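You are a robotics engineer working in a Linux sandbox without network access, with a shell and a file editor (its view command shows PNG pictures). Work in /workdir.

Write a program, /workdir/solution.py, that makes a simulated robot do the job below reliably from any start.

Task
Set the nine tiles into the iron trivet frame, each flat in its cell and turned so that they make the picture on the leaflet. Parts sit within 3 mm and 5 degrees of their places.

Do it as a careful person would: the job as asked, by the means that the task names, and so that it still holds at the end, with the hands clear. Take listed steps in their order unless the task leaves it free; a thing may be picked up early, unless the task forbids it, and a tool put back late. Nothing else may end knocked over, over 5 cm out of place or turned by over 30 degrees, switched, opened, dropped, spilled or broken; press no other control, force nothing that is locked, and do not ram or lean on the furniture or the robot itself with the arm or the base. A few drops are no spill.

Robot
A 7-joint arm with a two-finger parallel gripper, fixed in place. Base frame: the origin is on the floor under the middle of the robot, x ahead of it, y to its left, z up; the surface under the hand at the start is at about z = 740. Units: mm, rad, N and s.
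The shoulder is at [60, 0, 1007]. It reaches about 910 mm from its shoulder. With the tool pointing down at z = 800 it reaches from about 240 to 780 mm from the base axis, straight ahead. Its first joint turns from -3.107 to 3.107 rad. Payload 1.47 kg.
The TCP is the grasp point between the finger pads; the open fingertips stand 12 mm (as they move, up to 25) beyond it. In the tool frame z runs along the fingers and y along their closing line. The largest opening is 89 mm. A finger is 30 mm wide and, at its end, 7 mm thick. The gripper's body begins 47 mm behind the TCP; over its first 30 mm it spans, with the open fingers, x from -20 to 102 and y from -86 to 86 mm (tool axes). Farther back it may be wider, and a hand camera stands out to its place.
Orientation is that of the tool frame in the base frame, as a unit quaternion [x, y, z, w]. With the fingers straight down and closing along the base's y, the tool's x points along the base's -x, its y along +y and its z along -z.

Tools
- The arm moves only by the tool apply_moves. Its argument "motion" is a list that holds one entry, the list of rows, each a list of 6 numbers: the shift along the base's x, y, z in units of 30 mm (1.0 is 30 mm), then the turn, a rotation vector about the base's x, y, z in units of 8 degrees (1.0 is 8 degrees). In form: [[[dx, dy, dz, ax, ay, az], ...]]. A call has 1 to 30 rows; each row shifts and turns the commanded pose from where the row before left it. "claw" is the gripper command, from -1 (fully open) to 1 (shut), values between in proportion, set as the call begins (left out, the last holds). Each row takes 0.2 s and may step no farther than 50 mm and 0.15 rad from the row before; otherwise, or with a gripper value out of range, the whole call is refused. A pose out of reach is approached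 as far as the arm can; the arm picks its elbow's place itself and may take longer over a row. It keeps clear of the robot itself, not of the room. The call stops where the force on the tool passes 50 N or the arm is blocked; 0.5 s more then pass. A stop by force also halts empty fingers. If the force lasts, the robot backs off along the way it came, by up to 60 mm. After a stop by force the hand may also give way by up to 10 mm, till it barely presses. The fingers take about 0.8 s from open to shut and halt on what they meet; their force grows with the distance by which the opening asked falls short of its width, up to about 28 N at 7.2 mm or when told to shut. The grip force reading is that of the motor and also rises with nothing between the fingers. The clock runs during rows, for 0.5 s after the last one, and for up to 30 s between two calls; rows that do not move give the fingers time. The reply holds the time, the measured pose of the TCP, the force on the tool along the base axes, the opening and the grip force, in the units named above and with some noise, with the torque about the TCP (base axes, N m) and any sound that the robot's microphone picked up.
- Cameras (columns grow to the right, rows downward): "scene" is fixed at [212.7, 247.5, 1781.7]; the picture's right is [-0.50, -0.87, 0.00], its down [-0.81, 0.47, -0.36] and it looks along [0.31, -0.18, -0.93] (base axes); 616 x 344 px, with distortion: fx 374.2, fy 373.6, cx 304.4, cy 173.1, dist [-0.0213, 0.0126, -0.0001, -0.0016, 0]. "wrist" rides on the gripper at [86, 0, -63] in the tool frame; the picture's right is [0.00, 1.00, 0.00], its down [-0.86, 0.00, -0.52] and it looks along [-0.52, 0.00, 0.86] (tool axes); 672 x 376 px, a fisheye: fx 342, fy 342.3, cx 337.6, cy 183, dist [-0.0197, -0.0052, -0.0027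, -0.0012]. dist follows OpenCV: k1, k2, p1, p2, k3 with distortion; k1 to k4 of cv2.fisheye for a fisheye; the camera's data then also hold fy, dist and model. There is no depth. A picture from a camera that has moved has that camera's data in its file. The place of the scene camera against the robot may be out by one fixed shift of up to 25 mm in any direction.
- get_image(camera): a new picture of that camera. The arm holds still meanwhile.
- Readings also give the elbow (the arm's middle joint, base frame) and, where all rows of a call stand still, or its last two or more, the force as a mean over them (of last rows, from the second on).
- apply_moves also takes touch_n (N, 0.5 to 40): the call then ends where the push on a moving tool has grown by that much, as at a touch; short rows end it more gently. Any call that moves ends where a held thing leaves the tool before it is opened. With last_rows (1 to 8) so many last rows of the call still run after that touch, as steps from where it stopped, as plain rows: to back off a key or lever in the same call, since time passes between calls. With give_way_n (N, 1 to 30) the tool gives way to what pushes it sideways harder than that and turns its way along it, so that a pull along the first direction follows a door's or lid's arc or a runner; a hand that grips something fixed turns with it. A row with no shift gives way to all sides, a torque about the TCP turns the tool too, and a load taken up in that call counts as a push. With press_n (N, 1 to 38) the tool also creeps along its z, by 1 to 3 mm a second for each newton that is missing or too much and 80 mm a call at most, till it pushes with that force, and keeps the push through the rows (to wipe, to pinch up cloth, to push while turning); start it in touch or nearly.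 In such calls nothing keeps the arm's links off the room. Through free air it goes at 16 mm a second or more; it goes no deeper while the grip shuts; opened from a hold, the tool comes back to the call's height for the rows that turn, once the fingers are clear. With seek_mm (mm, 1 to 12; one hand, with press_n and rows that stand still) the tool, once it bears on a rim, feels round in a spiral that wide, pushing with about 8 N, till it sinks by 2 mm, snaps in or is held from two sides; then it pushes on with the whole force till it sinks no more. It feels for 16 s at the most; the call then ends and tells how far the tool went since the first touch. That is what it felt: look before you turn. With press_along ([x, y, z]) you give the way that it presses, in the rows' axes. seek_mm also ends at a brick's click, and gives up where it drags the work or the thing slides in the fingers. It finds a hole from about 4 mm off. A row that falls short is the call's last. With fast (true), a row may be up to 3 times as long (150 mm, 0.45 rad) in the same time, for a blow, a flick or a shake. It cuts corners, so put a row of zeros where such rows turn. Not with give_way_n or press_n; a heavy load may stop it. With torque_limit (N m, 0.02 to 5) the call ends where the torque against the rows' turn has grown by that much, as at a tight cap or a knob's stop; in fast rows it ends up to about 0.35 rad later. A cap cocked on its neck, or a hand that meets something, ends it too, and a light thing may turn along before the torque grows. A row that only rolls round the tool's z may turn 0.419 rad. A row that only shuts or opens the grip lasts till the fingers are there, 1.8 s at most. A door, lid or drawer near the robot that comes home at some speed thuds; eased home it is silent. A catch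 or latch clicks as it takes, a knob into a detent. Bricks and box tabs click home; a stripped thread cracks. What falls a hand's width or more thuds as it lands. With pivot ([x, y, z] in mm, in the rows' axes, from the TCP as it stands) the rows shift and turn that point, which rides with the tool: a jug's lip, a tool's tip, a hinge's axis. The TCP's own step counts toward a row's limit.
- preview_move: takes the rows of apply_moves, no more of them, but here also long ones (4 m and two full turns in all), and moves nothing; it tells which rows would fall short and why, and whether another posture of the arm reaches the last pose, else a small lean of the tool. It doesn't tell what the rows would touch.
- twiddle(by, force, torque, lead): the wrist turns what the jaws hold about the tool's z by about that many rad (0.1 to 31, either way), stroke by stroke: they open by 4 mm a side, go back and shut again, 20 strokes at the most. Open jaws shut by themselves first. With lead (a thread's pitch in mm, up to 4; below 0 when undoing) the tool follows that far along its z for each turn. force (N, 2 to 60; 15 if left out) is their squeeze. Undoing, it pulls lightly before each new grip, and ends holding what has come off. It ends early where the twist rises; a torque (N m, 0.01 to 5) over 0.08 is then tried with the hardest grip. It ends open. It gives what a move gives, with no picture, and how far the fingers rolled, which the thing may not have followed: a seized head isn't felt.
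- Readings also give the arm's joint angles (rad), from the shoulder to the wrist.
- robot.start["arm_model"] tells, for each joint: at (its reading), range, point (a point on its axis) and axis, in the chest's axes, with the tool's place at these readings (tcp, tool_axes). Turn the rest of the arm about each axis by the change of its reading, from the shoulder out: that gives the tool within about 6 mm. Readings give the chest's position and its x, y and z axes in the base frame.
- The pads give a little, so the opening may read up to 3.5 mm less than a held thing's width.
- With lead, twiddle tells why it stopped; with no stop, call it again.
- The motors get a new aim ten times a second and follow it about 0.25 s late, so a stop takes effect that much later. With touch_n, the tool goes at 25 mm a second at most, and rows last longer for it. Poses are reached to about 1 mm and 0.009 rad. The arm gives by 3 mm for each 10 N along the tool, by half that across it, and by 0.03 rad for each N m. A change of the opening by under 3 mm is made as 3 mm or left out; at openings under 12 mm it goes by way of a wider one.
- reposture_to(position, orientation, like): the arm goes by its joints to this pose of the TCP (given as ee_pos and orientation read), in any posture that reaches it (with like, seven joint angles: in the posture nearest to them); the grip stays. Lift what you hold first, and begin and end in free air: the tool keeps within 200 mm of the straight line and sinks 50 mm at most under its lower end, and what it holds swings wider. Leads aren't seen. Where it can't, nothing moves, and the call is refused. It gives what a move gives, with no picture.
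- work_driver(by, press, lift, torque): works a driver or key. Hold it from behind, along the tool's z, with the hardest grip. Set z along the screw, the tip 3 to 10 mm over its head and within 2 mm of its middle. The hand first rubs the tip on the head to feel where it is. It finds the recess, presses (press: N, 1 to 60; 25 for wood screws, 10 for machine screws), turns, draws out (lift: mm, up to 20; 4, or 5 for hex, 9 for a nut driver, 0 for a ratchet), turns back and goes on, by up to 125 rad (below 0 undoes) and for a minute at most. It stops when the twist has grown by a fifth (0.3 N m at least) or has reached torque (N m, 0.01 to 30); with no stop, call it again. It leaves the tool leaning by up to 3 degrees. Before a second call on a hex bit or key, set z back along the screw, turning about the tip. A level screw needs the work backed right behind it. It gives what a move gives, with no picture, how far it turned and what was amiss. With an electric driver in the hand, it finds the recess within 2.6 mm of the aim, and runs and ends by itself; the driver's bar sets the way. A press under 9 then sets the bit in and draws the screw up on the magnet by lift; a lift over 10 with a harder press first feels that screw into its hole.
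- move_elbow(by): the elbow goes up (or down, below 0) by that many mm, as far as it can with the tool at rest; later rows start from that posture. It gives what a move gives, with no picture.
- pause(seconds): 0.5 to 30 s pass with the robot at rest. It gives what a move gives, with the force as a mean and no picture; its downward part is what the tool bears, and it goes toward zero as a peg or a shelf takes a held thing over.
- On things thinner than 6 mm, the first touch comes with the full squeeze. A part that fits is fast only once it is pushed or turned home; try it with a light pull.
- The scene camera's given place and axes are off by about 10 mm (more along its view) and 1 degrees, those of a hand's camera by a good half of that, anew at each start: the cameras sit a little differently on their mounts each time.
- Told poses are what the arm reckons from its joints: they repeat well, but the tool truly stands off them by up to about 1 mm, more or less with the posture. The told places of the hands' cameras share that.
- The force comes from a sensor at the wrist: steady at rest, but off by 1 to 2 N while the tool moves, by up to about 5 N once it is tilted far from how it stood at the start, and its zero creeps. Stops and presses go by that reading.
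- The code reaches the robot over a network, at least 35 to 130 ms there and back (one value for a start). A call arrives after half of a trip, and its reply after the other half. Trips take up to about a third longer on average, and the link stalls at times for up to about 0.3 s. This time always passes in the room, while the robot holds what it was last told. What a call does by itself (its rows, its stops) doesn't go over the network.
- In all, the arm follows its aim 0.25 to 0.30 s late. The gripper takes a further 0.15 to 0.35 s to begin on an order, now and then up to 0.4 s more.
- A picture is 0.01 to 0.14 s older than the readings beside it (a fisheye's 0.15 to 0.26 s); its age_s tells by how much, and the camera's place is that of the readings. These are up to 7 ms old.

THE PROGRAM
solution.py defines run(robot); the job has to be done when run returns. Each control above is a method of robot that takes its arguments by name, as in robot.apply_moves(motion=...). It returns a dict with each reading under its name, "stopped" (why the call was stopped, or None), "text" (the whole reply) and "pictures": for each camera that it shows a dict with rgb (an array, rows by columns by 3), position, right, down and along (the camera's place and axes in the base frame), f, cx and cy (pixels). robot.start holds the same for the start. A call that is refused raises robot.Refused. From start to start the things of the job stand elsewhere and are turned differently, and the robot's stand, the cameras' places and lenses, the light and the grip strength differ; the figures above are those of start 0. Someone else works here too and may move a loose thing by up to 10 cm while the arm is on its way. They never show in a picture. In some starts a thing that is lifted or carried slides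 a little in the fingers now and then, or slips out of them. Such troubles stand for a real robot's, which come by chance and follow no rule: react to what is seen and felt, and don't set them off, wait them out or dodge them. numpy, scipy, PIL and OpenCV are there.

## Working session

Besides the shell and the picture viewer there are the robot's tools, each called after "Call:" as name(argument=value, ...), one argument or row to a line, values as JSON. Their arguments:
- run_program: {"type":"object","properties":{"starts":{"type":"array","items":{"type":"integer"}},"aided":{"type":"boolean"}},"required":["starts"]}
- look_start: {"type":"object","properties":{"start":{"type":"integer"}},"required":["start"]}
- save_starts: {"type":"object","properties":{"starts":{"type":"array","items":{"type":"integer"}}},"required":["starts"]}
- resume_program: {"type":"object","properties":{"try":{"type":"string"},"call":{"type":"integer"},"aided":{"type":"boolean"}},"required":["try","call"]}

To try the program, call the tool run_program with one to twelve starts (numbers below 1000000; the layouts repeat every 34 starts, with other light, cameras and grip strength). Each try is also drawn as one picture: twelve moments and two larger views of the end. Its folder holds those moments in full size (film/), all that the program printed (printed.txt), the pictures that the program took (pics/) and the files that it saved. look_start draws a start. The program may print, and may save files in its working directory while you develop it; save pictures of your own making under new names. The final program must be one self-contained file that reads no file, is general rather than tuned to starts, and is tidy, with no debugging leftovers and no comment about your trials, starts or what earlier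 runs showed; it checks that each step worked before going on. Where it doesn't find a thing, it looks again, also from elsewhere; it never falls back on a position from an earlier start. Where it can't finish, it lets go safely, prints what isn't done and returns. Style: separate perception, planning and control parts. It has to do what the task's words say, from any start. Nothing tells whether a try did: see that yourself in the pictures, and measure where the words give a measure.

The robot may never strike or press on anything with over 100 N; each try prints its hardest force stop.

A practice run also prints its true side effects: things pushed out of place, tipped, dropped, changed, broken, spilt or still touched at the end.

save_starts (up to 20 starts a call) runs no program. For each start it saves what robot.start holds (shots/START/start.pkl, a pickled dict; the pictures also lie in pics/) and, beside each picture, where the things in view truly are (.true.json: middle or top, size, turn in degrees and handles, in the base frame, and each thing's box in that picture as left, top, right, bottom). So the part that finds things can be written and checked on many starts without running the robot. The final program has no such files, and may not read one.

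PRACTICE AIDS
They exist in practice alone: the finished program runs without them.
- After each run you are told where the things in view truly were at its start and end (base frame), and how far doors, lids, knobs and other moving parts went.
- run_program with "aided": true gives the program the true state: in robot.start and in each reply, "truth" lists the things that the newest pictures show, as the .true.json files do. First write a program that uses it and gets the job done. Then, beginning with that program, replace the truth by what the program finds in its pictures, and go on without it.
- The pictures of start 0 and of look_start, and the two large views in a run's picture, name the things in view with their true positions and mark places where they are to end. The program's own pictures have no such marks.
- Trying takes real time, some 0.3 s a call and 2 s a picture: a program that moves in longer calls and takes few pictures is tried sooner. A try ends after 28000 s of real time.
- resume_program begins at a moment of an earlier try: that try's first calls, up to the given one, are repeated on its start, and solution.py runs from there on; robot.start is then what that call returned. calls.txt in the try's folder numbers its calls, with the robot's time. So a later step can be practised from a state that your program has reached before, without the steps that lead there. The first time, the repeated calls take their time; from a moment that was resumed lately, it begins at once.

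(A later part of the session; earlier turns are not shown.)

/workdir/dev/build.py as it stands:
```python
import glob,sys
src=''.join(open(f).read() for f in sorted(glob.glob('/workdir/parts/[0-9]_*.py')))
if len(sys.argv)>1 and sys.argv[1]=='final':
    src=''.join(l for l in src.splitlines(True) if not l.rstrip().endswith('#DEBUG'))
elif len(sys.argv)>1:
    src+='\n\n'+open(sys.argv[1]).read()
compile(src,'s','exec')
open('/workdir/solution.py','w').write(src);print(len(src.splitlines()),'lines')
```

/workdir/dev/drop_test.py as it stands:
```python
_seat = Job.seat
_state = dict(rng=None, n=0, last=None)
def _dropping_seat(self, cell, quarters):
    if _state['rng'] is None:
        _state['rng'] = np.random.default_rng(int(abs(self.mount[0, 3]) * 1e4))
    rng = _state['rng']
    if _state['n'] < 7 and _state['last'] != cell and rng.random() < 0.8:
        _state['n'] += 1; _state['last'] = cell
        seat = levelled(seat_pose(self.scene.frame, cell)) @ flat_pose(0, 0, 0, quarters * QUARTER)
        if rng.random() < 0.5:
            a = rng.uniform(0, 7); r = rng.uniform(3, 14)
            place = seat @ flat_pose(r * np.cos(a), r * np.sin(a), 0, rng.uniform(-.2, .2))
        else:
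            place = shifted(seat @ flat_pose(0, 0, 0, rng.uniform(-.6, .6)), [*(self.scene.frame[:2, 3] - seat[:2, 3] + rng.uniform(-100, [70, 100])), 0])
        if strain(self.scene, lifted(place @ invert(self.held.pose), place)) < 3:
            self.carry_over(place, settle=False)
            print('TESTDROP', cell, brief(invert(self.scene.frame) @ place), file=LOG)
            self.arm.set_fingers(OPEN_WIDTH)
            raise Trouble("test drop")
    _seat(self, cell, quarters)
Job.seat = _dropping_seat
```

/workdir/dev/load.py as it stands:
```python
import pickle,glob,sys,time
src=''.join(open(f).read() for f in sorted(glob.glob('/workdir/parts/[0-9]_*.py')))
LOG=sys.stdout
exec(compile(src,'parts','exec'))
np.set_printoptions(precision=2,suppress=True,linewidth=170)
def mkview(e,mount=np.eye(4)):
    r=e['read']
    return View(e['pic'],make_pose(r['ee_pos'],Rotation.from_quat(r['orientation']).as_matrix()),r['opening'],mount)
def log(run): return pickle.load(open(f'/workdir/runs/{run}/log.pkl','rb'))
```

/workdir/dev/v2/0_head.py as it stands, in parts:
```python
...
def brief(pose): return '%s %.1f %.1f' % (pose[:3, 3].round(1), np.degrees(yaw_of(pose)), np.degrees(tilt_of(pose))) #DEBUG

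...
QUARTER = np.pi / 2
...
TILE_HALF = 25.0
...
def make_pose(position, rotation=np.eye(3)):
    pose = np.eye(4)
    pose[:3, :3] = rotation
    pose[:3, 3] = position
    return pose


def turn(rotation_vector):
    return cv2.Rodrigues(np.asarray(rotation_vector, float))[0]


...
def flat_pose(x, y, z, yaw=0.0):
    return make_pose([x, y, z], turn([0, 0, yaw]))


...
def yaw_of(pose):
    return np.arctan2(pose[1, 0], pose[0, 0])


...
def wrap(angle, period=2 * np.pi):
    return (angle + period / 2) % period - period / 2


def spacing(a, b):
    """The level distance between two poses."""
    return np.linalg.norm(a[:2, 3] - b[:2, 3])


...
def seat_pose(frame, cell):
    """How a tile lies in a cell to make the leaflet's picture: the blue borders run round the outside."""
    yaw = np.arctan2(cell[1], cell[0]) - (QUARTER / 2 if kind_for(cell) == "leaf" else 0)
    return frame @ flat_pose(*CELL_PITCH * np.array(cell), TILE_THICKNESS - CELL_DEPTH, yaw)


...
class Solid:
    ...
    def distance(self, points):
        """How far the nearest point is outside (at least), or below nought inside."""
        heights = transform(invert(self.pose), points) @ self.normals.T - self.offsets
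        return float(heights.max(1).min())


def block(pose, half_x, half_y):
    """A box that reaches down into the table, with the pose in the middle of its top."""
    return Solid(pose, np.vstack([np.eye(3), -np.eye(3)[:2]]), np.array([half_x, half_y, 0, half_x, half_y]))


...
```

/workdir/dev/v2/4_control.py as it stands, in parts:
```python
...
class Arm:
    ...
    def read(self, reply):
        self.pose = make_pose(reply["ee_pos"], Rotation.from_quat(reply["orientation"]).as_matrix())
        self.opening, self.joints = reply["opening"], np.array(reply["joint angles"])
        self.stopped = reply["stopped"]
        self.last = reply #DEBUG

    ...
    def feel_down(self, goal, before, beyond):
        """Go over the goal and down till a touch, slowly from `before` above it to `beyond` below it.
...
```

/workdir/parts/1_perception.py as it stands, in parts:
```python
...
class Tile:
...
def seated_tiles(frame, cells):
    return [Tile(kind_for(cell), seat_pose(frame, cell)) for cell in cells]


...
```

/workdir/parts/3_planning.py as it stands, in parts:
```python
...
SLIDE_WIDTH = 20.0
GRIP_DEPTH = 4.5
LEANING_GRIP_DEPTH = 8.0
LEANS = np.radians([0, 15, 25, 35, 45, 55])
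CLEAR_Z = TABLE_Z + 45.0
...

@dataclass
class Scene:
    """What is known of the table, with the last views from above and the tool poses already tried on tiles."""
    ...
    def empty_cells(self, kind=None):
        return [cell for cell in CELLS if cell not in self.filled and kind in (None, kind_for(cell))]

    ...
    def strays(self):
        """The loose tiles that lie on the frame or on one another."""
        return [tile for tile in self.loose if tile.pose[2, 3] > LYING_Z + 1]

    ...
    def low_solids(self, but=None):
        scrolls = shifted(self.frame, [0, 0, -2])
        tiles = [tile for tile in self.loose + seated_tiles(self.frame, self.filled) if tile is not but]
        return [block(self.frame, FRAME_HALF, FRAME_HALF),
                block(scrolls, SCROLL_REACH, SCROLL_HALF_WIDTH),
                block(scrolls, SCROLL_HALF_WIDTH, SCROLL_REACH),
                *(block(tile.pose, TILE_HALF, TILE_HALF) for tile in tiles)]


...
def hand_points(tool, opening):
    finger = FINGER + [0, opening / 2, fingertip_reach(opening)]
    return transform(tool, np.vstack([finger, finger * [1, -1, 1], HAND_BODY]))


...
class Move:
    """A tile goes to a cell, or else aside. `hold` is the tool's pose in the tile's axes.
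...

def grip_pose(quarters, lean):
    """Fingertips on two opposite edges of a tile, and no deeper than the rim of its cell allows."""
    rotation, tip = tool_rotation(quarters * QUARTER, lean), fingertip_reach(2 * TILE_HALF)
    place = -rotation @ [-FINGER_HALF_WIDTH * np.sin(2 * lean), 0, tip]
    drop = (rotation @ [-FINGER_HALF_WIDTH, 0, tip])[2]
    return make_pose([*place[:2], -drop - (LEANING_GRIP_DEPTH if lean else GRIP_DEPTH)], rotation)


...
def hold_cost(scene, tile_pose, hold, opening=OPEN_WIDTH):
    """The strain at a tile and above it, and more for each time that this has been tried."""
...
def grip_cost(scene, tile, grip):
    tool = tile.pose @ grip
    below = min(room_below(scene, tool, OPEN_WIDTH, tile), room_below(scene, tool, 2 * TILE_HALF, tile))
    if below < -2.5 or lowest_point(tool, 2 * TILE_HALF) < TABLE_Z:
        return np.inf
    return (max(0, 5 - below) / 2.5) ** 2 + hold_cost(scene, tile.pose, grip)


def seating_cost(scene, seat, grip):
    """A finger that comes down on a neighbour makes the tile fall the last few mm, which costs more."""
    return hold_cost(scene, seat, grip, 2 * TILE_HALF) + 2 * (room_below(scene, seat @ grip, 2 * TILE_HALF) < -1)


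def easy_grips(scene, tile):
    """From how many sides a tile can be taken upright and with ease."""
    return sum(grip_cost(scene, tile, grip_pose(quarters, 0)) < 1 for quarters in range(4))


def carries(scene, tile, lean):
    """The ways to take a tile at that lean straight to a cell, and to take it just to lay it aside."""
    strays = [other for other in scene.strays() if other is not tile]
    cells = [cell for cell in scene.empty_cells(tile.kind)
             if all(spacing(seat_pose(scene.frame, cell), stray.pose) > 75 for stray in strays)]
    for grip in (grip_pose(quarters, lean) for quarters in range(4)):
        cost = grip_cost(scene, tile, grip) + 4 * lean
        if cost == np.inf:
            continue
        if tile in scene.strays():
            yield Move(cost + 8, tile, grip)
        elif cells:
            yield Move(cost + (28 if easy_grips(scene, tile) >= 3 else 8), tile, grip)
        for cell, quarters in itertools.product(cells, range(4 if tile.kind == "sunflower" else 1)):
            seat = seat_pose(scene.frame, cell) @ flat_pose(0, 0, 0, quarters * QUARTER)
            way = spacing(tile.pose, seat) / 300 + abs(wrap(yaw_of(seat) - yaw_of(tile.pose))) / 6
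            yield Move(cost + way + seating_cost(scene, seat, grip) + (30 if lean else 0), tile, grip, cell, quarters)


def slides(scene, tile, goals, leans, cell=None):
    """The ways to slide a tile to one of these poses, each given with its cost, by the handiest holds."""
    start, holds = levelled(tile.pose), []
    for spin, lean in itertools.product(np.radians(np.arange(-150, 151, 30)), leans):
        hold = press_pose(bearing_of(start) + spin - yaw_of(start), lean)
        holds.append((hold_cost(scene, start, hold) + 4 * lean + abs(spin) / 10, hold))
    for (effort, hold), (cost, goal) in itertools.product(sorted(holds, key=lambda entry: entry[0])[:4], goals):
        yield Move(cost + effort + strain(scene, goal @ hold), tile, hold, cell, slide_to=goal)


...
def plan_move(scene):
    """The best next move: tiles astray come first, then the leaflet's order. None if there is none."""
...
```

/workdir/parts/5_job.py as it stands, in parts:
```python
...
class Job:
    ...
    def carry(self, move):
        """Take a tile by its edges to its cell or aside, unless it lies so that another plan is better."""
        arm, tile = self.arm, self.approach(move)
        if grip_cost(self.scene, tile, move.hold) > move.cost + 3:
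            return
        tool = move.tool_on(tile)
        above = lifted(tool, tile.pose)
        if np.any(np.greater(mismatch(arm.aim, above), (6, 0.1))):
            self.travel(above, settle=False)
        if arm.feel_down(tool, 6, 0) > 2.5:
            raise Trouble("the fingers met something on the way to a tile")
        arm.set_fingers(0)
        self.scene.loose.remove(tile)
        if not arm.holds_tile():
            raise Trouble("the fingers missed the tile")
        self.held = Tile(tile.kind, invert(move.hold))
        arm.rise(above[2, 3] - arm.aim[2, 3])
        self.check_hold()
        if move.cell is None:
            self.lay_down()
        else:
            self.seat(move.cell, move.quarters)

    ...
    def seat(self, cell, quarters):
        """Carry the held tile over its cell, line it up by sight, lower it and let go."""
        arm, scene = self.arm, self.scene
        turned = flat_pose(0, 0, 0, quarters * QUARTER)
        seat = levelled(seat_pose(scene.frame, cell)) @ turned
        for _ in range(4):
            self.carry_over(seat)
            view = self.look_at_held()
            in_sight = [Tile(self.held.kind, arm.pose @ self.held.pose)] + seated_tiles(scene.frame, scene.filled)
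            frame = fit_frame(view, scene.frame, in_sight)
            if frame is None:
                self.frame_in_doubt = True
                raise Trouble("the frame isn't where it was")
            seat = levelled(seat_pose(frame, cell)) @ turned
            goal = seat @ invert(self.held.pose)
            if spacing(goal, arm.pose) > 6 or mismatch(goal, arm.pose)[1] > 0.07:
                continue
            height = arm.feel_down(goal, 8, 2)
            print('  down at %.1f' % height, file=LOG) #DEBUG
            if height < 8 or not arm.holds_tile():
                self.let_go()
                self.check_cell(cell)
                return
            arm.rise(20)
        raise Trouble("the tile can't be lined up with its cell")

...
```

View /workdir/runs/013_start21/film.png

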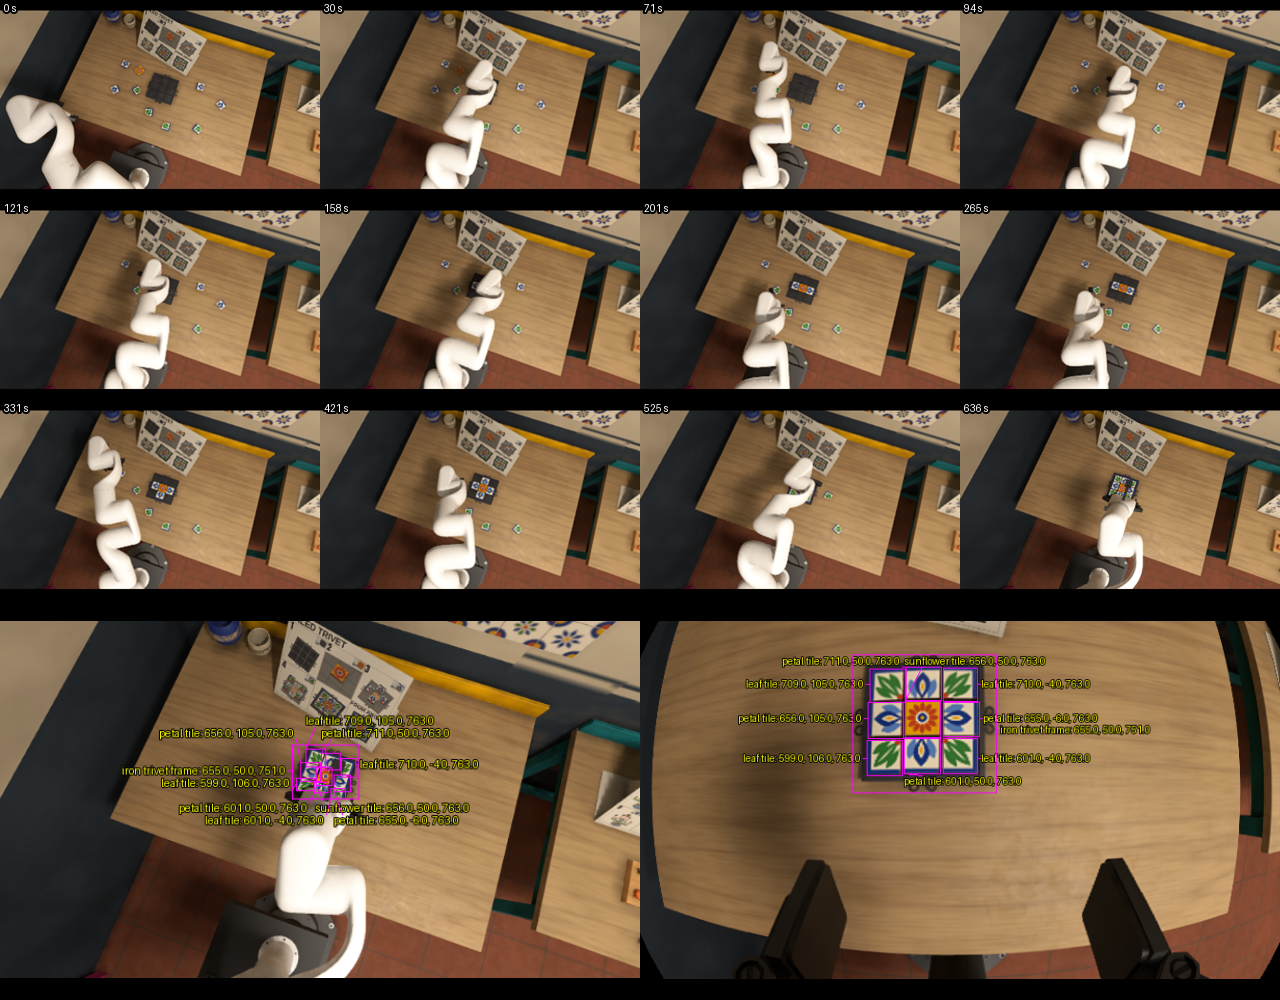

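```bash
cd /workdir && sed -i 's/height = arm.feel_down(goal, 8, 2)/height = arm.feel_down(goal, GRIP_DEPTH + 3.5, 2)/; s/if height < 8 or not arm.holds_tile():/if height < GRIP_DEPTH + 3.5 or not arm.holds_tile():/' parts/5_job.py && echo "GRIP_DEPTH = 9.0" > dev/deep_test.py && python dev/build.py dev/deep_test.py; grep -c SLIDE runs/010*/log.txt runs/011*/log.txt | grep -v ":0"
```

```text
1528 lines
runs/011_start47/log.txt:1
runs/011_start49/log.txt:1
runs/011_start59/log.txt:1
```

Call:
run_program(
  starts=[47,49,53,55,58,59],
)

```text
start 47: the program ran to its end; ended at 310 s after 149 calls; force stops 0; side effects: none; picture: runs/014_start47/film.png
truly, at the start (base frame, mm): sunflower tile middle [670.0, 285.0, 745.0], turned 99.0 degrees; petal tile middle [490.0, -130.0, 745.0], turned 128.0 degrees; petal tile middle [739.0, 193.0, 745.0], turned -47.0 degrees; petal tile middle [770.0, -379.0, 745.0], turned 82.0 degrees; petal tile middle [493.0, 268.0, 745.0], turned -160.0 degrees; leaf tile middle [534.0, 142.0, 745.0], turned -134.0 degrees; leaf tile middle [621.0, -349.0, 745.0], turned -56.0 degrees; leaf tile middle [398.0, -167.0, 745.0], turned 81.0 degrees; leaf tile middle [541.0, -486.0, 745.0], turned -162.0 degrees
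truly, at the end (base frame, mm): sunflower tile middle [656.0, -50.0, 763.0], turned 90.0 degrees; petal tile middle [600.0, -50.0, 763.0], turned 90.0 degrees; petal tile middle [710.0, -50.0, 763.0], turned -89.0 degrees; petal tile middle [656.0, 4.0, 763.0], turned 0.0 degrees; petal tile middle [656.0, -104.0, 763.0], turned -180.0 degrees; leaf tile middle [711.0, 5.0, 763.0], turned -90.0 degrees; leaf tile middle [710.0, -105.0, 763.0], turned -180.0 degrees; leaf tile middle [601.0, -105.0, 763.0], turned 90.0 degrees; leaf tile middle [600.0, 5.0, 763.0], turned 1.0 degrees; iron trivet frame middle [655.0, -50.0, 751.0], turned -90.0 degrees
Setback: stopped in row 4: the held thing left the tool; the commanded pose is now the measured one
All nine tiles lie in their cells.

start 49: the program ran to its end; ended at 375 s after 185 calls; force stops 0; side effects: none; picture: runs/014_start49/film.png
truly, at the start (base frame, mm): sunflower tile middle [763.0, 121.0, 745.0], turned 57.0 degrees; petal tile middle [570.0, -260.0, 745.0], turned 164.0 degrees; petal tile middle [458.0, -68.0, 745.0], turned -54.0 degrees; petal tile middle [833.0, -253.0, 745.0], turned 160.0 degrees; petal tile middle [525.0, 33.0, 745.0], turned -106.0 degrees; leaf tile middle [662.0, 224.0, 745.0], turned 65.0 degrees; leaf tile middle [668.0, -217.0, 745.0], turned 50.0 degrees; leaf tile middle [629.0, -347.0, 745.0], turned -147.0 degrees; leaf tile middle [781.0, -377.0, 745.0], turned 84.0 degrees
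truly, at the end (base frame, mm): sunflower tile middle [706.0, -50.0, 763.0], turned 90.0 degrees; petal tile middle [705.0, -106.0, 763.0], turned 180.0 degrees; petal tile middle [705.0, 5.0, 763.0], turned 0.0 degrees; petal tile middle [651.0, -50.0, 763.0], turned 90.0 degrees; petal tile middle [760.0, -50.0, 763.0], turned -90.0 degrees; leaf tile middle [650.0, 5.0, 763.0], turned -1.0 degrees; leaf tile middle [650.0, -105.0, 763.0], turned 90.0 degrees; leaf tile middle [760.0, -106.0, 763.0], turned 180.0 degrees; leaf tile middle [761.0, 5.0, 763.0], turned -90.0 degrees; iron trivet frame middle [705.0, -50.0, 751.0], turned -90.0 degrees
Setback: a sunflower tile isn't where it was
Setback: stopped in row 5: the held thing left the tool; the commanded pose is now the measured one
Setback: stopped in row 4: the held thing left the tool; the commanded pose is now the measured one
All nine tiles lie in their cells.

start 53: the program ran to its end; ended at 305 s after 142 calls; force stops 0; side effects: none; picture: runs/014_start53/film.png
truly, at the start (base frame, mm): sunflower tile middle [538.0, 237.0, 745.0], turned -173.0 degrees; petal tile middle [449.0, 2.0, 745.0], turned -19.0 degrees; petal tile middle [695.0, 308.0, 745.0], turned -134.0 degrees; petal tile middle [594.0, -242.0, 745.0], turned -44.0 degrees; petal tile middle [795.0, 137.0, 745.0], turned -11.0 degrees; leaf tile middle [446.0, 103.0, 745.0], turned -140.0 degrees; leaf tile middle [392.0, -215.0, 745.0], turned -112.0 degrees; leaf tile middle [440.0, -471.0, 745.0], turned -141.0 degrees; leaf tile middle [551.0, -414.0, 745.0], turned -179.0 degrees; iron trivet frame middle [605.0, -50.0, 751.0], turned -90.0 degrees
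truly, at the end (base frame, mm): sunflower tile middle [605.0, -50.0, 763.0], turned 179.0 degrees; petal tile middle [605.0, 4.0, 763.0], turned 0.0 degrees; petal tile middle [606.0, -105.0, 763.0], turned 180.0 degrees; petal tile middle [660.0, -51.0, 763.0], turned -90.0 degrees; petal tile middle [550.0, -50.0, 763.0], turned 90.0 degrees; leaf tile middle [551.0, 5.0, 763.0], turned 0.0 degrees; leaf tile middle [550.0, -105.0, 763.0], turned 90.0 degrees; leaf tile middle [660.0, 5.0, 763.0], turned -89.0 degrees; leaf tile middle [660.0, -105.0, 763.0], turned -179.0 degrees; iron trivet frame middle [605.0, -50.0, 751.0], turned -90.0 degrees
All nine tiles lie in their cells.

start 55: the program ran to its end; ended at 333 s after 158 calls; force stops 0; side effects: none; picture: runs/014_start55/film.png
truly, at the start (base frame, mm): sunflower tile middle [730.0, 249.0, 745.0], turned 148.0 degrees; petal tile middle [681.0, -359.0, 745.0], turned -127.0 degrees; petal tile middle [739.0, 361.0, 745.0], turned 80.0 degrees; petal tile middle [756.0, -190.0, 745.0], turned 3.0 degrees; petal tile middle [545.0, 358.0, 745.0], turned -136.0 degrees; leaf tile middle [587.0, 218.0, 745.0], turned -37.0 degrees; leaf tile middle [472.0, -254.0, 745.0], turned -27.0 degrees; leaf tile middle [475.0, 84.0, 745.0], turned -167.0 degrees; leaf tile middle [419.0, -55.0, 745.0], turned 93.0 degrees
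truly, at the end (base frame, mm): sunflower tile middle [656.0, 51.0, 763.0], turned 180.0 degrees; petal tile middle [656.0, -5.0, 763.0], turned -180.0 degrees; petal tile middle [656.0, 106.0, 763.0], turned 0.0 degrees; petal tile middle [600.0, 50.0, 763.0], turned 91.0 degrees; petal tile middle [710.0, 49.0, 763.0], turned -90.0 degrees; leaf tile middle [600.0, 104.0, 763.0], turned 0.0 degrees; leaf tile middle [710.0, 104.0, 763.0], turned -90.0 degrees; leaf tile middle [711.0, -5.0, 763.0], turned 180.0 degrees; leaf tile middle [600.0, -5.0, 763.0], turned 90.0 degrees; iron trivet frame middle [655.0, 50.0, 751.0], turned -90.0 degrees
All nine tiles lie in their cells.

start 58: the program ran to its end; ended at 265 s after 129 calls; force stops 0; side effects: none; picture: runs/014_start58/film.png
truly, at the start (base frame, mm): sunflower tile middle [527.0, 205.0, 745.0], turned -171.0 degrees; petal tile middle [733.0, -164.0, 745.0], turned -97.0 degrees; petal tile middle [393.0, 35.0, 745.0], turned -79.0 degrees; petal tile middle [424.0, -187.0, 745.0], turned 70.0 degrees; petal tile middle [384.0, 242.0, 745.0], turned 83.0 degrees; leaf tile middle [648.0, -117.0, 745.0], turned 98.0 degrees; leaf tile middle [520.0, -166.0, 745.0], turned 83.0 degrees; leaf tile middle [428.0, -362.0, 745.0], turned 116.0 degrees; leaf tile middle [537.0, -252.0, 745.0], turned -54.0 degrees
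truly, at the end (base frame, mm): sunflower tile middle [605.0, 50.0, 763.0], turned -180.0 degrees; petal tile middle [604.0, 106.0, 763.0], turned 0.0 degrees; petal tile middle [659.0, 50.0, 763.0], turned -90.0 degrees; petal tile middle [604.0, -5.0, 763.0], turned 180.0 degrees; petal tile middle [550.0, 49.0, 763.0], turned 90.0 degrees; leaf tile middle [550.0, -5.0, 763.0], turned 90.0 degrees; leaf tile middle [660.0, -5.0, 763.0], turned -179.0 degrees; leaf tile middle [660.0, 105.0, 763.0], turned -90.0 degrees; leaf tile middle [550.0, 105.0, 763.0], turned 0.0 degrees; iron trivet frame middle [605.0, 50.0, 751.0], turned -90.0 degrees
All nine tiles lie in their cells.

start 59: the program ran to its end; ended at 356 s after 170 calls; force stops 0; side effects: none; picture: runs/014_start59/film.png
truly, at the start (base frame, mm): sunflower tile middle [787.0, 402.0, 745.0], turned -38.0 degrees; petal tile middle [630.0, -230.0, 745.0], turned 14.0 degrees; petal tile middle [477.0, 139.0, 745.0], turned -166.0 degrees; petal tile middle [748.0, -211.0, 745.0], turned -108.0 degrees; petal tile middle [690.0, 221.0, 745.0], turned -92.0 degrees; leaf tile middle [652.0, 394.0, 745.0], turned -144.0 degrees; leaf tile middle [631.0, -319.0, 745.0], turned -137.0 degrees; leaf tile middle [534.0, -239.0, 745.0], turned 101.0 degrees; leaf tile middle [560.0, -137.0, 745.0], turned 134.0 degrees; iron trivet frame middle [655.0, 50.0, 751.0], turned -90.0 degrees
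truly, at the end (base frame, mm): sunflower tile middle [655.0, 49.0, 763.0], turned -90.0 degrees; petal tile middle [600.0, 49.0, 763.0], turned 90.0 degrees; petal tile middle [656.0, -5.0, 763.0], turned 180.0 degrees; petal tile middle [656.0, 104.0, 763.0], turned 0.0 degrees; petal tile middle [710.0, 49.0, 763.0], turned -90.0 degrees; leaf tile middle [710.0, 105.0, 763.0], turned -90.0 degrees; leaf tile middle [710.0, -5.0, 763.0], turned -179.0 degrees; leaf tile middle [599.0, 105.0, 763.0], turned 0.0 degrees; leaf tile middle [600.0, -5.0, 763.0], turned 89.0 degrees; iron trivet frame middle [655.0, 50.0, 751.0], turned -90.0 degrees
Setback: stopped in row 5: the held thing left the tool; the commanded pose is now the measured one
Setback: stopped in row 4: the held thing left the tool; the commanded pose is now the measured one
All nine tiles lie in their cells.
```

```bash
cd /workdir && for r in runs/014_*; do echo "== $r"; grep -E "  held|left the tool|down at|CHECK.*False|SLIDE" $r/log.txt | grep -v "TROUBLE stopped" | sed 's/   move \([0-9]*\) .*to \(\[[^]]*\]\).* o \([0-9.]*\) .* t \([0-9.]*\) stopped in row \([0-9]*\).*/   SLIP row \5 of \1/; s/tilt.*//' | cut -c1-90 | tr '\n' '|' | sed 's/|  held/\n  held/g'; echo; done 2>&1 | head -150
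```

```text
== runs/014_start47
  held 0.85 [-0.  -0.1 -5.6] -0.0 1.9 |  down at 0.3
  held 0.98 [-1.8 -0.6 -0.3] -0.0 0.2 |  down at 7.9
  held 0.95 [ 1.5  0.7 -0.4] 0.3 0.2 |  down at 8.1
  held 0.93 [-0.5  1.8 -4.1] 0.1 1.5 |  down at 0.6
  held 0.97 [ 0.2 -0.4  0.7] 0.1 0.5 |   SLIP row 4 of 4
  held 0.95 [ 0.2 -0.7 -4.2] 0.1 0.3 |   SLIP row 11 of 18|  down at 5.8
  held 0.98 [-1.6  0.5  0.5] 0.0 0.3 |  down at 8.8
  held 0.97 [-0.6  0.2 -0.9] 0.1 0.6 |  down at 7.1
  held 0.95 [-0.9  1.4 -0.3] 0.2 0.3 |  down at 8.2
  held 0.98 [-1.1 -1.5 -0.1] -0.0 0.2 |  down at 8.2|
== runs/014_start49
   SLIP row 5 of 10
  held 0.90 [-0.1 -1.9  0.1] 0.1 0.5 |  down at 3.5|   SLIP row 4 of 4
  held 0.97 [0.5 0.2 0.6] 0.1 0.5 |  down at 9.5
  held 0.96 [ 0.2 -0.4 -0.4] 0.1 0.6 |  down at 2.9
  held 0.92 [-1.3 -1.7  0.8] -0.3 0.6 |  down at 6.6
  held 0.95 [-0.2  0.7  0.1] 0.4 0.8 
  held 0.96 [-1.8 -0.4  0.4] -0.0 0.6 |  down at 9.6
  held 0.97 [-1.7  0.8  0.6] -0.0 0.3 |  down at 9.8
  held 0.97 [ 2.1 -1.6 -0.2] 0.0 0.3 |  down at 9.2
  held 0.93 [-1.1  1.2  0.3] 0.1 0.1 |  down at 8.9
  held 0.97 [-0.7  0.   0.5] 0.5 0.5 
  held 0.96 [ 1.6  0.7 -6. ] -0.1 1.9 |  down at 3.3|  CHECK (-1, 0) 0.30 [ 36.8  37.6 -83.6] 11.4 24.1 False|
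== runs/014_start53
  held 0.87 [0.4 0.5 0.6] -0.5 0.2 |  down at 3.0
  held 0.92 [-0.7 -1.2  0.1] -0.5 0.1 |  down at 2.6
  held 0.91 [0.7 0.4 0.9] -0.3 0.1 |  down at 3.6
  held 0.89 [-0.3  1.1 -0.4] -0.5 0.4 |  down at 2.4
  held 0.95 [0.3 0.4 0.4] -0.1 0.4 
  held 0.89 [-0.8 -0.4 -0.4] -0.8 0.3 |  down at 2.4
  held 0.97 [-0.2 -1.3  0.6] -0.8 0.4 |  down at 9.1
  held 0.95 [-1.2 -0.8  0.3] -0.8 0.3 |  down at 8.6
  held 0.92 [ 0.5  1.3 -0.4] -0.7 0.3 |  down at 8.5
  held 0.95 [1.8 0.1 0.6] -0.7 0.3 |  down at 8.8|
== runs/014_start55
  held 0.92 [-0.4  0.6  0.2] 0.4 0.2 |  down at 3.4
  held 0.94 [-0.7 -0.3 -6.9] 0.4 1.5 |  down at 2.2
  held 0.97 [-1.6 -1.2 -0.9] 0.4 0.2 |  down at 7.5
  held 0.92 [-0.4 -0.  -0.2] 0.3 0.6 
  held 0.98 [0.  0.1 0.2] 0.2 0.2 |  down at 9.1
  held 0.92 [ 0.  -1.   0.7] 0.4 0.3 
  held 0.94 [1.7 0.1 0.2] 0.4 0.2 |  down at 3.0
  held 0.97 [ 0.   0.4 -0. ] 0.2 0.2 |  down at 8.2
  held 0.97 [ 0.1 -0.4 -0.1] 0.6 0.3 |  down at 9.0
  held 0.92 [ 0.2 -0.5 -6.6] 0.4 2.1 |  down at 3.2
  held 0.96 [-2.5  1.5  0.2] 0.4 0.2 |  down at 8.7|
== runs/014_start58
  held 0.91 [-1.1  1.9 -0.3] -0.1 0.1 |  down at 2.6
  held 0.93 [ 0.4 -2.  -0.3] 0.0 0.1 |  down at 2.3
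  held 0.96 [ 0.3  0.2 -0.5] 0.1 0.3 |  down at 8.6
  held 0.97 [-2.4  2.4 -0.2] 0.1 0.3 |  down at 8.8
  held 0.96 [ 1.9 -1.8  0.3] 0.1 0.1 |  down at 8.8
  held 0.98 [-0.6 -0.5 -0.4] -0.1 0.2 |  down at 8.6
  held 0.97 [-1.9 -0.1  0.3] 0.2 0.1 |  down at 8.4
  held 0.98 [ 0.2  0.  -3.8] 0.1 0.8 |  down at 4.8
  held 0.97 [0.  2.9 0.1] 0.2 0.3 |  down at 7.7|
== runs/014_start59
  held 0.96 [ 0.2 -1.2 -0.1] -0.2 0.2 
  held 0.90 [-0.3  0.1 -0.3] -0.4 0.3 |  down at 1.4
  held 0.93 [ 0.1  0.  -0.3] -0.3 0.2 |  down at 1.4
  held 0.93 [-0.4  1.2  0.7] -0.4 0.5 |  down at 2.6
  held 0.92 [-1.6 -0.1 -0.3] -0.5 0.1 |  down at 1.7
  held 0.93 [1.1 0.6 0.5] -0.1 0.1 
  held 0.92 [-1.1 -1.1 -0.7] -0.7 0.3 |  down at 1.3
  held 0.98 [-1.4 -1.6  0.8] -0.3 0.3 |  down at 8.2
  held 0.96 [0.1 0.2 0. ] -0.4 0.3 |  down at 7.0
  held 0.95 [-1.6  1.4 -0.3] -0.4 0.1 |  down at 7.1|   SLIP row 5 of 18|   SLIP row 4 of 4
  held 0.95 [ 0.  -1.5  0.7] -0.8 0.5 |  down at 8.3|  CHECK (-1, 0) 0.25 [ 42.5  42.1 -93.1] 7.3 17.0 False|
```

```bash
cd /workdir && python - <<'E'
p='parts/3_planning.py'; s=open(p).read()
s=s.replace('''GRIP_DEPTH = 4.5
LEANING_GRIP_DEPTH = 8.0
''','''GRIP_DEPTH = 9.0
SHALLOW_DEPTHS = (4.5, 2.5)
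''')
s=s.replace('''def grip_pose(quarters, lean):
    """Fingertips on two opposite edges of a tile, and no deeper than the rim of its cell allows."""
''','''def grip_pose(quarters, lean=0.0, depth=GRIP_DEPTH):
    """Fingertips on two opposite edges of a tile, that deep below its face."""
''').replace("-drop - (LEANING_GRIP_DEPTH if lean else GRIP_DEPTH)]","-drop - depth]")
s=s.replace("grip_pose(quarters, 0)","grip_pose(quarters)")
a=s.index('def seating_cost('); b=s.index('def easy_grips(')
s=s[:a]+'''def seating_cost(scene, seat, grip):
    """A finger that comes down on a neighbour has to let go a few mm sooner, which costs more."""
    hand = hand_points(seat @ grip, 2 * TILE_HALF)
    early = any(tile_solid(tile).distance(hand) < 0 for tile in seated_tiles(scene.frame, scene.filled))
    return hold_cost(scene, seat, grip, 2 * TILE_HALF) + 2 * early


'''+s[b:]
s=s.replace("*(block(tile.pose, TILE_HALF, TILE_HALF) for tile in tiles)]","*map(tile_solid, tiles)]")
s=s.replace('''@dataclass
class Scene:''','''def tile_solid(tile):
    return block(tile.pose, TILE_HALF, TILE_HALF)


@dataclass
class Scene:''')
a=s.index('def carries('); b=s.index('def slides(')
s=s[:a]+'''def carries(scene, tile, lean):
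    """The ways to take a tile at that lean straight to a cell, and to take it just to lay it aside.

    A tile astray may leave no room for a deep grip, so shallow ones are tried on it too.
    """
    astray = tile in scene.strays()
    cells = [cell for cell in scene.empty_cells(tile.kind)
             if all(stray is tile or spacing(seat_pose(scene.frame, cell), stray.pose) > 75
                    for stray in scene.strays())]
    for side, depth in itertools.product(range(4), [GRIP_DEPTH, *(SHALLOW_DEPTHS if astray else ())]):
        grip = grip_pose(side, lean, depth)
        cost = grip_cost(scene, tile, grip) + 4 * lean + (GRIP_DEPTH - depth) / 2
        if cost == np.inf:
            continue
        if astray or cells:
            yield Move(cost + (28 if not astray and easy_grips(scene, tile) >= 3 else 8), tile, grip)
        for cell, quarters in itertools.product(cells, range(4 if tile.kind == "sunflower" else 1)):
            seat = seat_pose(scene.frame, cell) @ flat_pose(0, 0, 0, quarters * QUARTER)
            way = spacing(tile.pose, seat) / 300 + abs(wrap(yaw_of(seat) - yaw_of(tile.pose))) / 6
            yield Move(cost + way + seating_cost(scene, seat, grip) + (30 if lean else 0), tile, grip, cell, quarters)


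'''+s[b:]
open(p,'w').write(s)
p='parts/5_job.py'; s=open(p).read()
s=s.replace("if arm.feel_down(tool, 6, 0) > 2.5:","if arm.feel_down(tool, GRIP_DEPTH + 1, 0) > 2.5:")
open(p,'w').write(s)
E
cat dev/t16.py | head -40; python dev/build.py dev/drop_test.py
```

```text
exec(open('/workdir/dev/load.py').read())
rng=np.random.default_rng(int(sys.argv[1]))
cfg=[((555,-100),(711,-125,4.2)),((655,0),(817,-115,2)),((705,0),(905,75,-14)),((555,0),(716,-125,0)),((555,100),(743,74,-11)),((705,-100),(860,-60,8))]
res=[]
for k in range(int(sys.argv[2])):
    f,l=cfg[k%len(cfg)]
    sc=Scene(flat_pose(*f,763),flat_pose(l[0],l[1],740,np.radians(l[2])),[],{(0,0)})
    while True:
        p=flat_pose(rng.uniform(400,900),rng.uniform(-450,450),751,rng.uniform(-np.pi,np.pi))
        d=min(s.distance(transform(p,TILE_FOOT)) for s in sc.low_solids()+[leaflet_solid(sc.leaflet)])
        loc=transform(invert(sc.leaflet),p[:3,3])
        if 0<d<30 and spacing(p,make_pose(SHOULDER))<850 and loc[0]<60: break
    t=Tile('petal',p); sc.loose=[t]; seq=[]; t0=time.time()
    for j in range(4):
        m=plan_move(sc)
        if m is None: seq.append('NONE'); break
        tool=m.tool_on(m.tile); sc.tried.append(tool)
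        ok=plan_path(sc,survey_poses(0)[3],lifted(tool,m.tile.pose),60,35,False) is not None
        if m.slide_to is not None:
            seq.append('drag(%.0f,lean %.0f,c %.0f,%s)'%(spacing(m.slide_to,m.tile.pose),np.degrees(tilt_of(m.hold)),m.cost,ok)); sc.loose=[Tile('petal',m.slide_to)]
        else:
            seq.append('%s(lean %.0f,c %.0f,%s)'%('cell' if m.cell else 'aside',np.degrees(tilt_of(m.hold)),m.cost,ok)); break
    print(k,f,p[:2,3].round(0),'d %.0f'%d,'leaflet',loc[:2].round(0),seq,'%.1fs'%(time.time()-t0))
1557 lines
```

```bash
cd /workdir && cat > dev/t21.py <<'E'
exec(open('/workdir/dev/load.py').read())
fr=flat_pose(655,0,763)
filled={(0,0),(1,0),(0,1),(-1,0),(0,-1)}
for name,local in [('tilt6 out',make_pose([-61,55,8.6],turn([0,np.radians(6),0]))@flat_pose(0,0,0,0)),
    ('flat on rim',flat_pose(-61,61,11,0.0)),('on petal',make_pose([-50,55,11.5],turn([0,-np.radians(12.7),0]))),('seated wrong',flat_pose(-55,55,6,0))]:
    sc=Scene(fr,flat_pose(900,0,740),[],set(filled)); sc.loose=[Tile('leaf',fr@local)]
    t0=time.time(); m=plan_move(sc)
    print(name, None if m is None else (m.cell,brief(m.hold),round(m.cost,1),m.slide_to is not None),round(time.time()-t0,1))
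E
python dev/t21.py; timeout 500 python dev/t16.py 3 12
```

```text
tilt6 out ((-1, 1), '[ 0.   0.  18.7] -90.0 0.0', np.float64(9.9), False) 0.3
flat on rim ((-1, 1), '[ 0.   0.  20.7] -90.0 0.0', np.float64(5.7), False) 0.1
on petal ((-1, 1), '[ 0.   0.  20.7] -90.0 0.0', np.float64(6.9), False) 0.1
seated wrong ((-1, 1), '[ 0.   0.  20.7] -90.0 0.0', np.float64(13.4), False) 0.4Traceback (most recent call last):
  File "/workdir/dev/t16.py", line 18, in <module>
    ok=plan_path(sc,survey_poses(0)[3],lifted(tool,m.tile.pose),60,35,False) is not None
       ~~~~~~~~~^^^^^^^^^^^^^^^^^^^^^^^^^^^^^^^^^^^^^^^^^^^^^^^^^^^^^^^^^^^^
TypeError: plan_path() takes 5 positional arguments but 6 were given
```

Call:
run_program(
  starts=[34,35,38,39,40,46],
)

```text
start 34: the program ran to its end; ended at 1136 s after 605 calls; force stops 0; side effects: none; picture: runs/015_start34/film.png
truly, at the start (base frame, mm): sunflower tile middle [711.0, 350.0, 745.0], turned 1.0 degrees; petal tile middle [372.0, -362.0, 745.0], turned -162.0 degrees; petal tile middle [393.0, 111.0, 745.0], turned -125.0 degrees; petal tile middle [571.0, -461.0, 745.0], turned -89.0 degrees; petal tile middle [542.0, 303.0, 745.0], turned -133.0 degrees; leaf tile middle [564.0, 161.0, 745.0], turned 106.0 degrees; leaf tile middle [530.0, -188.0, 745.0], turned 54.0 degrees; leaf tile middle [501.0, -356.0, 745.0], turned -67.0 degrees; leaf tile middle [642.0, -390.0, 745.0], turned -85.0 degrees
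truly, at the end (base frame, mm): sunflower tile middle [554.0, -1.0, 763.0], turned 0.0 degrees; petal tile middle [555.0, -55.0, 763.0], turned -180.0 degrees; petal tile middle [611.0, 0.0, 763.0], turned -90.0 degrees; petal tile middle [500.0, 0.0, 763.0], turned 90.0 degrees; petal tile middle [554.0, 55.0, 763.0], turned 0.0 degrees; leaf tile middle [610.0, -54.0, 763.0], turned -180.0 degrees; leaf tile middle [501.0, -56.0, 763.0], turned 90.0 degrees; leaf tile middle [611.0, 55.0, 763.0], turned -90.0 degrees; leaf tile middle [642.0, -390.0, 745.0], turned -85.0 degrees; iron trivet frame middle [555.0, 0.0, 751.0], turned -90.0 degrees; leaflet middle [813.0, -125.0, 873.0], turned -90.0 degrees
Setback: test drop
Setback: test drop
Setback: the fingers missed the tile
Setback: test drop
Setback: a petal tile isn't where it was
Setback: test drop
Setback: test drop
Setback: test drop
Setback: test drop
Setback: a tile doesn't show in its cell
Setback: a tile doesn't show in its cell
Setback: a tile doesn't show in its cell
Setback: the fingertips didn't meet the tile's face
Setback: the fingertips didn't meet the tile's face
Setback: the fingertips didn't meet the tile's face
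Setback: the fingertips didn't meet the tile's face
Setback: the fingertips didn't meet the tile's face
Setback: the fingertips didn't meet the tile's face
Setback: the fingertips didn't meet the tile's face
Setback: the fingertips didn't meet the tile's face
Setback: the fingertips didn't meet the tile's face
Setback: the fingertips didn't meet the tile's face
Setback: the fingertips didn't meet the tile's face
Setback: the fingertips didn't meet the tile's face
Setback: the fingertips didn't meet the tile's face
Setback: the fingertips didn't meet the tile's face
Setback: the fingertips didn't meet the tile's face
Setback: the fingertips didn't meet the tile's face
Setback: the fingertips didn't meet the tile's face
Setback: the fingertips didn't meet the tile's face
Setback: the fingertips didn't meet the tile's face
Setback: the fingertips didn't meet the tile's face
Setback: the fingertips didn't meet the tile's face
Setback: the fingers missed the tile
Setback: the fingertips didn't meet the tile's face
Setback: the fingertips didn't meet the tile's face
Setback: the fingertips didn't meet the tile's face
Setback: the fingertips didn't meet the tile's face
Giving up: too many steps went wrong
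Not done: leaf tile in cell (-1, 1), leaf tile in cell (1, 1)

start 35: the program ran to its end; ended at 421 s after 216 calls; force stops 0; side effects: none; picture: runs/015_start35/film.png
truly, at the start (base frame, mm): sunflower tile middle [432.0, 93.0, 745.0], turned -61.0 degrees; petal tile middle [640.0, -383.0, 745.0], turned -100.0 degrees; petal tile middle [350.0, -132.0, 745.0], turned -21.0 degrees; petal tile middle [539.0, -257.0, 745.0], turned 97.0 degrees; petal tile middle [494.0, 175.0, 745.0], turned 102.0 degrees; leaf tile middle [611.0, 84.0, 745.0], turned -45.0 degrees; leaf tile middle [494.0, -334.0, 745.0], turned 174.0 degrees; leaf tile middle [346.0, -370.0, 745.0], turned -68.0 degrees; leaf tile middle [360.0, -240.0, 745.0], turned 75.0 degrees; iron trivet frame middle [555.0, -100.0, 751.0], turned -90.0 degrees; leaflet middle [838.0, -182.0, 873.0], turned -88.0 degrees
truly, at the end (base frame, mm): sunflower tile middle [555.0, -100.0, 763.0], turned -90.0 degrees; petal tile middle [610.0, -100.0, 763.0], turned -90.0 degrees; petal tile middle [555.0, -45.0, 763.0], turned 1.0 degrees; petal tile middle [500.0, -101.0, 763.0], turned 90.0 degrees; petal tile middle [556.0, -154.0, 763.0], turned 180.0 degrees; leaf tile middle [611.0, -45.0, 763.0], turned -90.0 degrees; leaf tile middle [499.0, -155.0, 763.0], turned 90.0 degrees; leaf tile middle [500.0, -45.0, 763.0], turned 0.0 degrees; leaf tile middle [610.0, -155.0, 763.0], turned -180.0 degrees; iron trivet frame middle [555.0, -100.0, 751.0], turned -90.0 degrees
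Setback: test drop
Setback: test drop
Setback: test drop
Setback: the fingers missed the tile
Setback: test drop
Setback: test drop
Setback: test drop
All nine tiles lie in their cells.

start 38: the program ran to its end; ended at 464 s after 238 calls; force stops 0; side effects: none; picture: runs/015_start38/film.png
truly, at the start (base frame, mm): sunflower tile middle [657.0, 166.0, 745.0], turned 56.0 degrees; petal tile middle [803.0, -264.0, 745.0], turned 154.0 degrees; petal tile middle [623.0, 360.0, 745.0], turned -149.0 degrees; petal tile middle [489.0, -80.0, 745.0], turned -53.0 degrees; petal tile middle [716.0, 267.0, 745.0], turned 92.0 degrees; leaf tile middle [420.0, 136.0, 745.0], turned 133.0 degrees; leaf tile middle [668.0, -157.0, 745.0], turned -176.0 degrees; leaf tile middle [672.0, -272.0, 745.0], turned 110.0 degrees; leaf tile middle [529.0, -278.0, 745.0], turned 108.0 degrees
truly, at the end (base frame, mm): sunflower tile middle [706.0, -1.0, 763.0], turned 90.0 degrees; petal tile middle [760.0, 0.0, 763.0], turned -90.0 degrees; petal tile middle [704.0, -55.0, 763.0], turned -180.0 degrees; petal tile middle [704.0, 56.0, 763.0], turned 0.0 degrees; petal tile middle [649.0, 1.0, 763.0], turned 90.0 degrees; leaf tile middle [651.0, 55.0, 763.0], turned 0.0 degrees; leaf tile middle [760.0, -55.0, 763.0], turned 180.0 degrees; leaf tile middle [650.0, -56.0, 763.0], turned 90.0 degrees; leaf tile middle [760.0, 54.0, 763.0], turned -91.0 degrees; iron trivet frame middle [705.0, 0.0, 751.0], turned -90.0 degrees
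Setback: test drop
Setback: test drop
Setback: a leaf tile isn't where it was
Setback: the fingers missed the tile
Setback: stopped in row 10: the held thing left the tool; the commanded pose is now the measured one
Setback: test drop
Setback: test drop
Setback: test drop
Setback: test drop
Setback: a leaf tile isn't where it was
All nine tiles lie in their cells.

start 39: the program ran to its end; ended at 1241 s after 649 calls; force stops 0; side effects: none; picture: runs/015_start39/film.png
truly, at the start (base frame, mm): sunflower tile middle [425.0, 172.0, 745.0], turned 135.0 degrees; petal tile middle [694.0, -322.0, 745.0], turned 163.0 degrees; petal tile middle [576.0, 397.0, 745.0], turned 96.0 degrees; petal tile middle [364.0, 34.0, 745.0], turned 130.0 degrees; petal tile middle [322.0, 255.0, 745.0], turned -77.0 degrees; leaf tile middle [590.0, 167.0, 745.0], turned 145.0 degrees; leaf tile middle [630.0, -210.0, 745.0], turned 87.0 degrees; leaf tile middle [472.0, -181.0, 745.0], turned -67.0 degrees; leaf tile middle [587.0, -451.0, 745.0], turned 178.0 degrees; iron trivet frame middle [555.0, 0.0, 751.0], turned -90.0 degrees
truly, at the end (base frame, mm): sunflower tile middle [555.0, 0.0, 763.0], turned 180.0 degrees; petal tile middle [611.0, -1.0, 763.0], turned -90.0 degrees; petal tile middle [500.0, 0.0, 763.0], turned 89.0 degrees; petal tile middle [555.0, -56.0, 763.0], turned 180.0 degrees; petal tile middle [554.0, 56.0, 763.0], turned 0.0 degrees; leaf tile middle [610.0, 55.0, 763.0], turned -90.0 degrees; leaf tile middle [680.0, -191.0, 745.0], turned 90.0 degrees; leaf tile middle [499.0, -54.0, 763.0], turned 90.0 degrees; leaf tile middle [587.0, -451.0, 745.0], turned 178.0 degrees; iron trivet frame middle [555.0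, 0.0, 751.0], turned -90.0 degrees
Setback: stopped in row 10: the held thing left the tool; the commanded pose is now the measured one
Setback: test drop
Setback: test drop
Setback: test drop
Setback: stopped in row 16: the held thing left the tool; the commanded pose is now the measured one
Setback: test drop
Setback: stopped in row 1: the held thing left the tool; the commanded pose is now the measured one
Setback: test drop
Setback: the views of the frame don't agree
Setback: the views of the frame don't agree
Setback: a tile doesn't show in its cell
Setback: a tile doesn't show in its cell
Setback: the fingertips didn't meet the tile's face
Setback: a tile doesn't show in its cell
Setback: a leaf tile isn't where it was
Setback: a leaf tile isn't where it was
Setback: a tile doesn't show in its cell
Setback: the fingertips didn't meet the tile's face
Setback: a tile doesn't show in its cell
Setback: a tile doesn't show in its cell
Setback: the fingers missed the tile
Setback: a tile doesn't show in its cell
Setback: the fingers missed the tile
Setback: the fingertips didn't meet the tile's face
Setback: the fingertips didn't meet the tile's face
Setback: the fingertips didn't meet the tile's face
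Setback: the fingers missed the tile
Setback: the fingers missed the tile
Setback: the fingers missed the tile
Setback: the fingers missed the tile
Setback: the fingers missed the tile
Setback: the fingers missed the tile
Setback: a petal tile isn't where it was
Setback: the fingertips didn't meet the tile's face
Setback: the fingertips didn't meet the tile's face
Setback: the fingertips didn't meet the tile's face
Setback: the fingertips didn't meet the tile's face
Setback: the fingertips didn't meet the tile's face
Giving up: too many steps went wrong
Not done: leaf tile in cell (-1, -1), leaf tile in cell (-1, 1), leaf tile in cell (1, -1)

start 40: the program ran to its end; ended at 619 s after 313 calls; force stops 0; side effects: none; picture: runs/015_start40/film.png
truly, at the start (base frame, mm): sunflower tile middle [520.0, 303.0, 745.0], turned -79.0 degrees; petal tile middle [386.0, -289.0, 745.0], turned -74.0 degrees; petal tile middle [488.0, 74.0, 745.0], turned -39.0 degrees; petal tile middle [697.0, -208.0, 745.0], turned -155.0 degrees; petal tile middle [720.0, 156.0, 745.0], turned 106.0 degrees; leaf tile middle [624.0, 280.0, 745.0], turned 79.0 degrees; leaf tile middle [484.0, -43.0, 745.0], turned -121.0 degrees; leaf tile middle [571.0, -211.0, 745.0], turned 107.0 degrees; leaf tile middle [571.0, -396.0, 745.0], turned 40.0 degrees; iron trivet frame middle [655.0, -50.0, 751.0], turned -90.0 degrees
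truly, at the end (base frame, mm): sunflower tile middle [655.0, -50.0, 763.0], turned -90.0 degrees; petal tile middle [656.0, 5.0, 763.0], turned 0.0 degrees; petal tile middle [710.0, -51.0, 763.0], turned -90.0 degrees; petal tile middle [656.0, -106.0, 763.0], turned 180.0 degrees; petal tile middle [600.0, -51.0, 763.0], turned 90.0 degrees; leaf tile middle [710.0, 5.0, 763.0], turned -90.0 degrees; leaf tile middle [600.0, 5.0, 763.0], turned -1.0 degrees; leaf tile middle [599.0, -104.0, 763.0], turned 90.0 degrees; leaf tile middle [711.0, -106.0, 763.0], turned 180.0 degrees; iron trivet frame middle [655.0, -50.0, 751.0], turned -90.0 degrees
Setback: test drop
Setback: stopped in row 5: the held thing left the tool; the commanded pose is now the measured one
Setback: test drop
Setback: test drop
Setback: stopped in row 4: the held thing left the tool; the commanded pose is now the measured one
Setback: test drop
Setback: the fingers missed the tile
Setback: test drop
Setback: a tile doesn't show in its cell
Setback: test drop
All nine tiles lie in their cells.

start 46: the program ran to its end; ended at 586 s after 290 calls; force stops 1, the hardest at 50 N; side effects: none; picture: runs/015_start46/film.png
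truly, at the start (base frame, mm): sunflower tile middle [591.0, 195.0, 745.0], turned -155.0 degrees; petal tile middle [404.0, 25.0, 745.0], turned -162.0 degrees; petal tile middle [561.0, 301.0, 745.0], turned -135.0 degrees; petal tile middle [720.0, -267.0, 745.0], turned 118.0 degrees; petal tile middle [713.0, 219.0, 745.0], turned 57.0 degrees; leaf tile middle [432.0, 190.0, 745.0], turned 101.0 degrees; leaf tile middle [639.0, -367.0, 745.0], turned 121.0 degrees; leaf tile middle [622.0, -158.0, 745.0], turned 17.0 degrees; leaf tile middle [414.0, -111.0, 745.0], turned 43.0 degrees; iron trivet frame middle [605.0, 0.0, 751.0], turned -90.0 degrees
truly, at the end (base frame, mm): sunflower tile middle [605.0, -1.0, 763.0], turned 180.0 degrees; petal tile middle [606.0, -55.0, 763.0], turned 179.0 degrees; petal tile middle [660.0, 0.0, 763.0], turned -91.0 degrees; petal tile middle [550.0, 0.0, 763.0], turned 90.0 degrees; petal tile middle [605.0, 55.0, 763.0], turned 1.0 degrees; leaf tile middle [660.0, 55.0, 763.0], turned -91.0 degrees; leaf tile middle [660.0, -55.0, 763.0], turned 180.0 degrees; leaf tile middle [551.0, 55.0, 763.0], turned 0.0 degrees; leaf tile middle [550.0, -56.0, 763.0], turned 90.0 degrees; iron trivet frame middle [605.0, 0.0, 751.0], turned -90.0 degrees
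Setback: test drop
Setback: test drop
Setback: test drop
Setback: test drop
Setback: test drop
Setback: test drop
Setback: test drop
Setback: stopped in row 19: the held thing left the tool; the commanded pose is now the measured one
All nine tiles lie in their cells.
```

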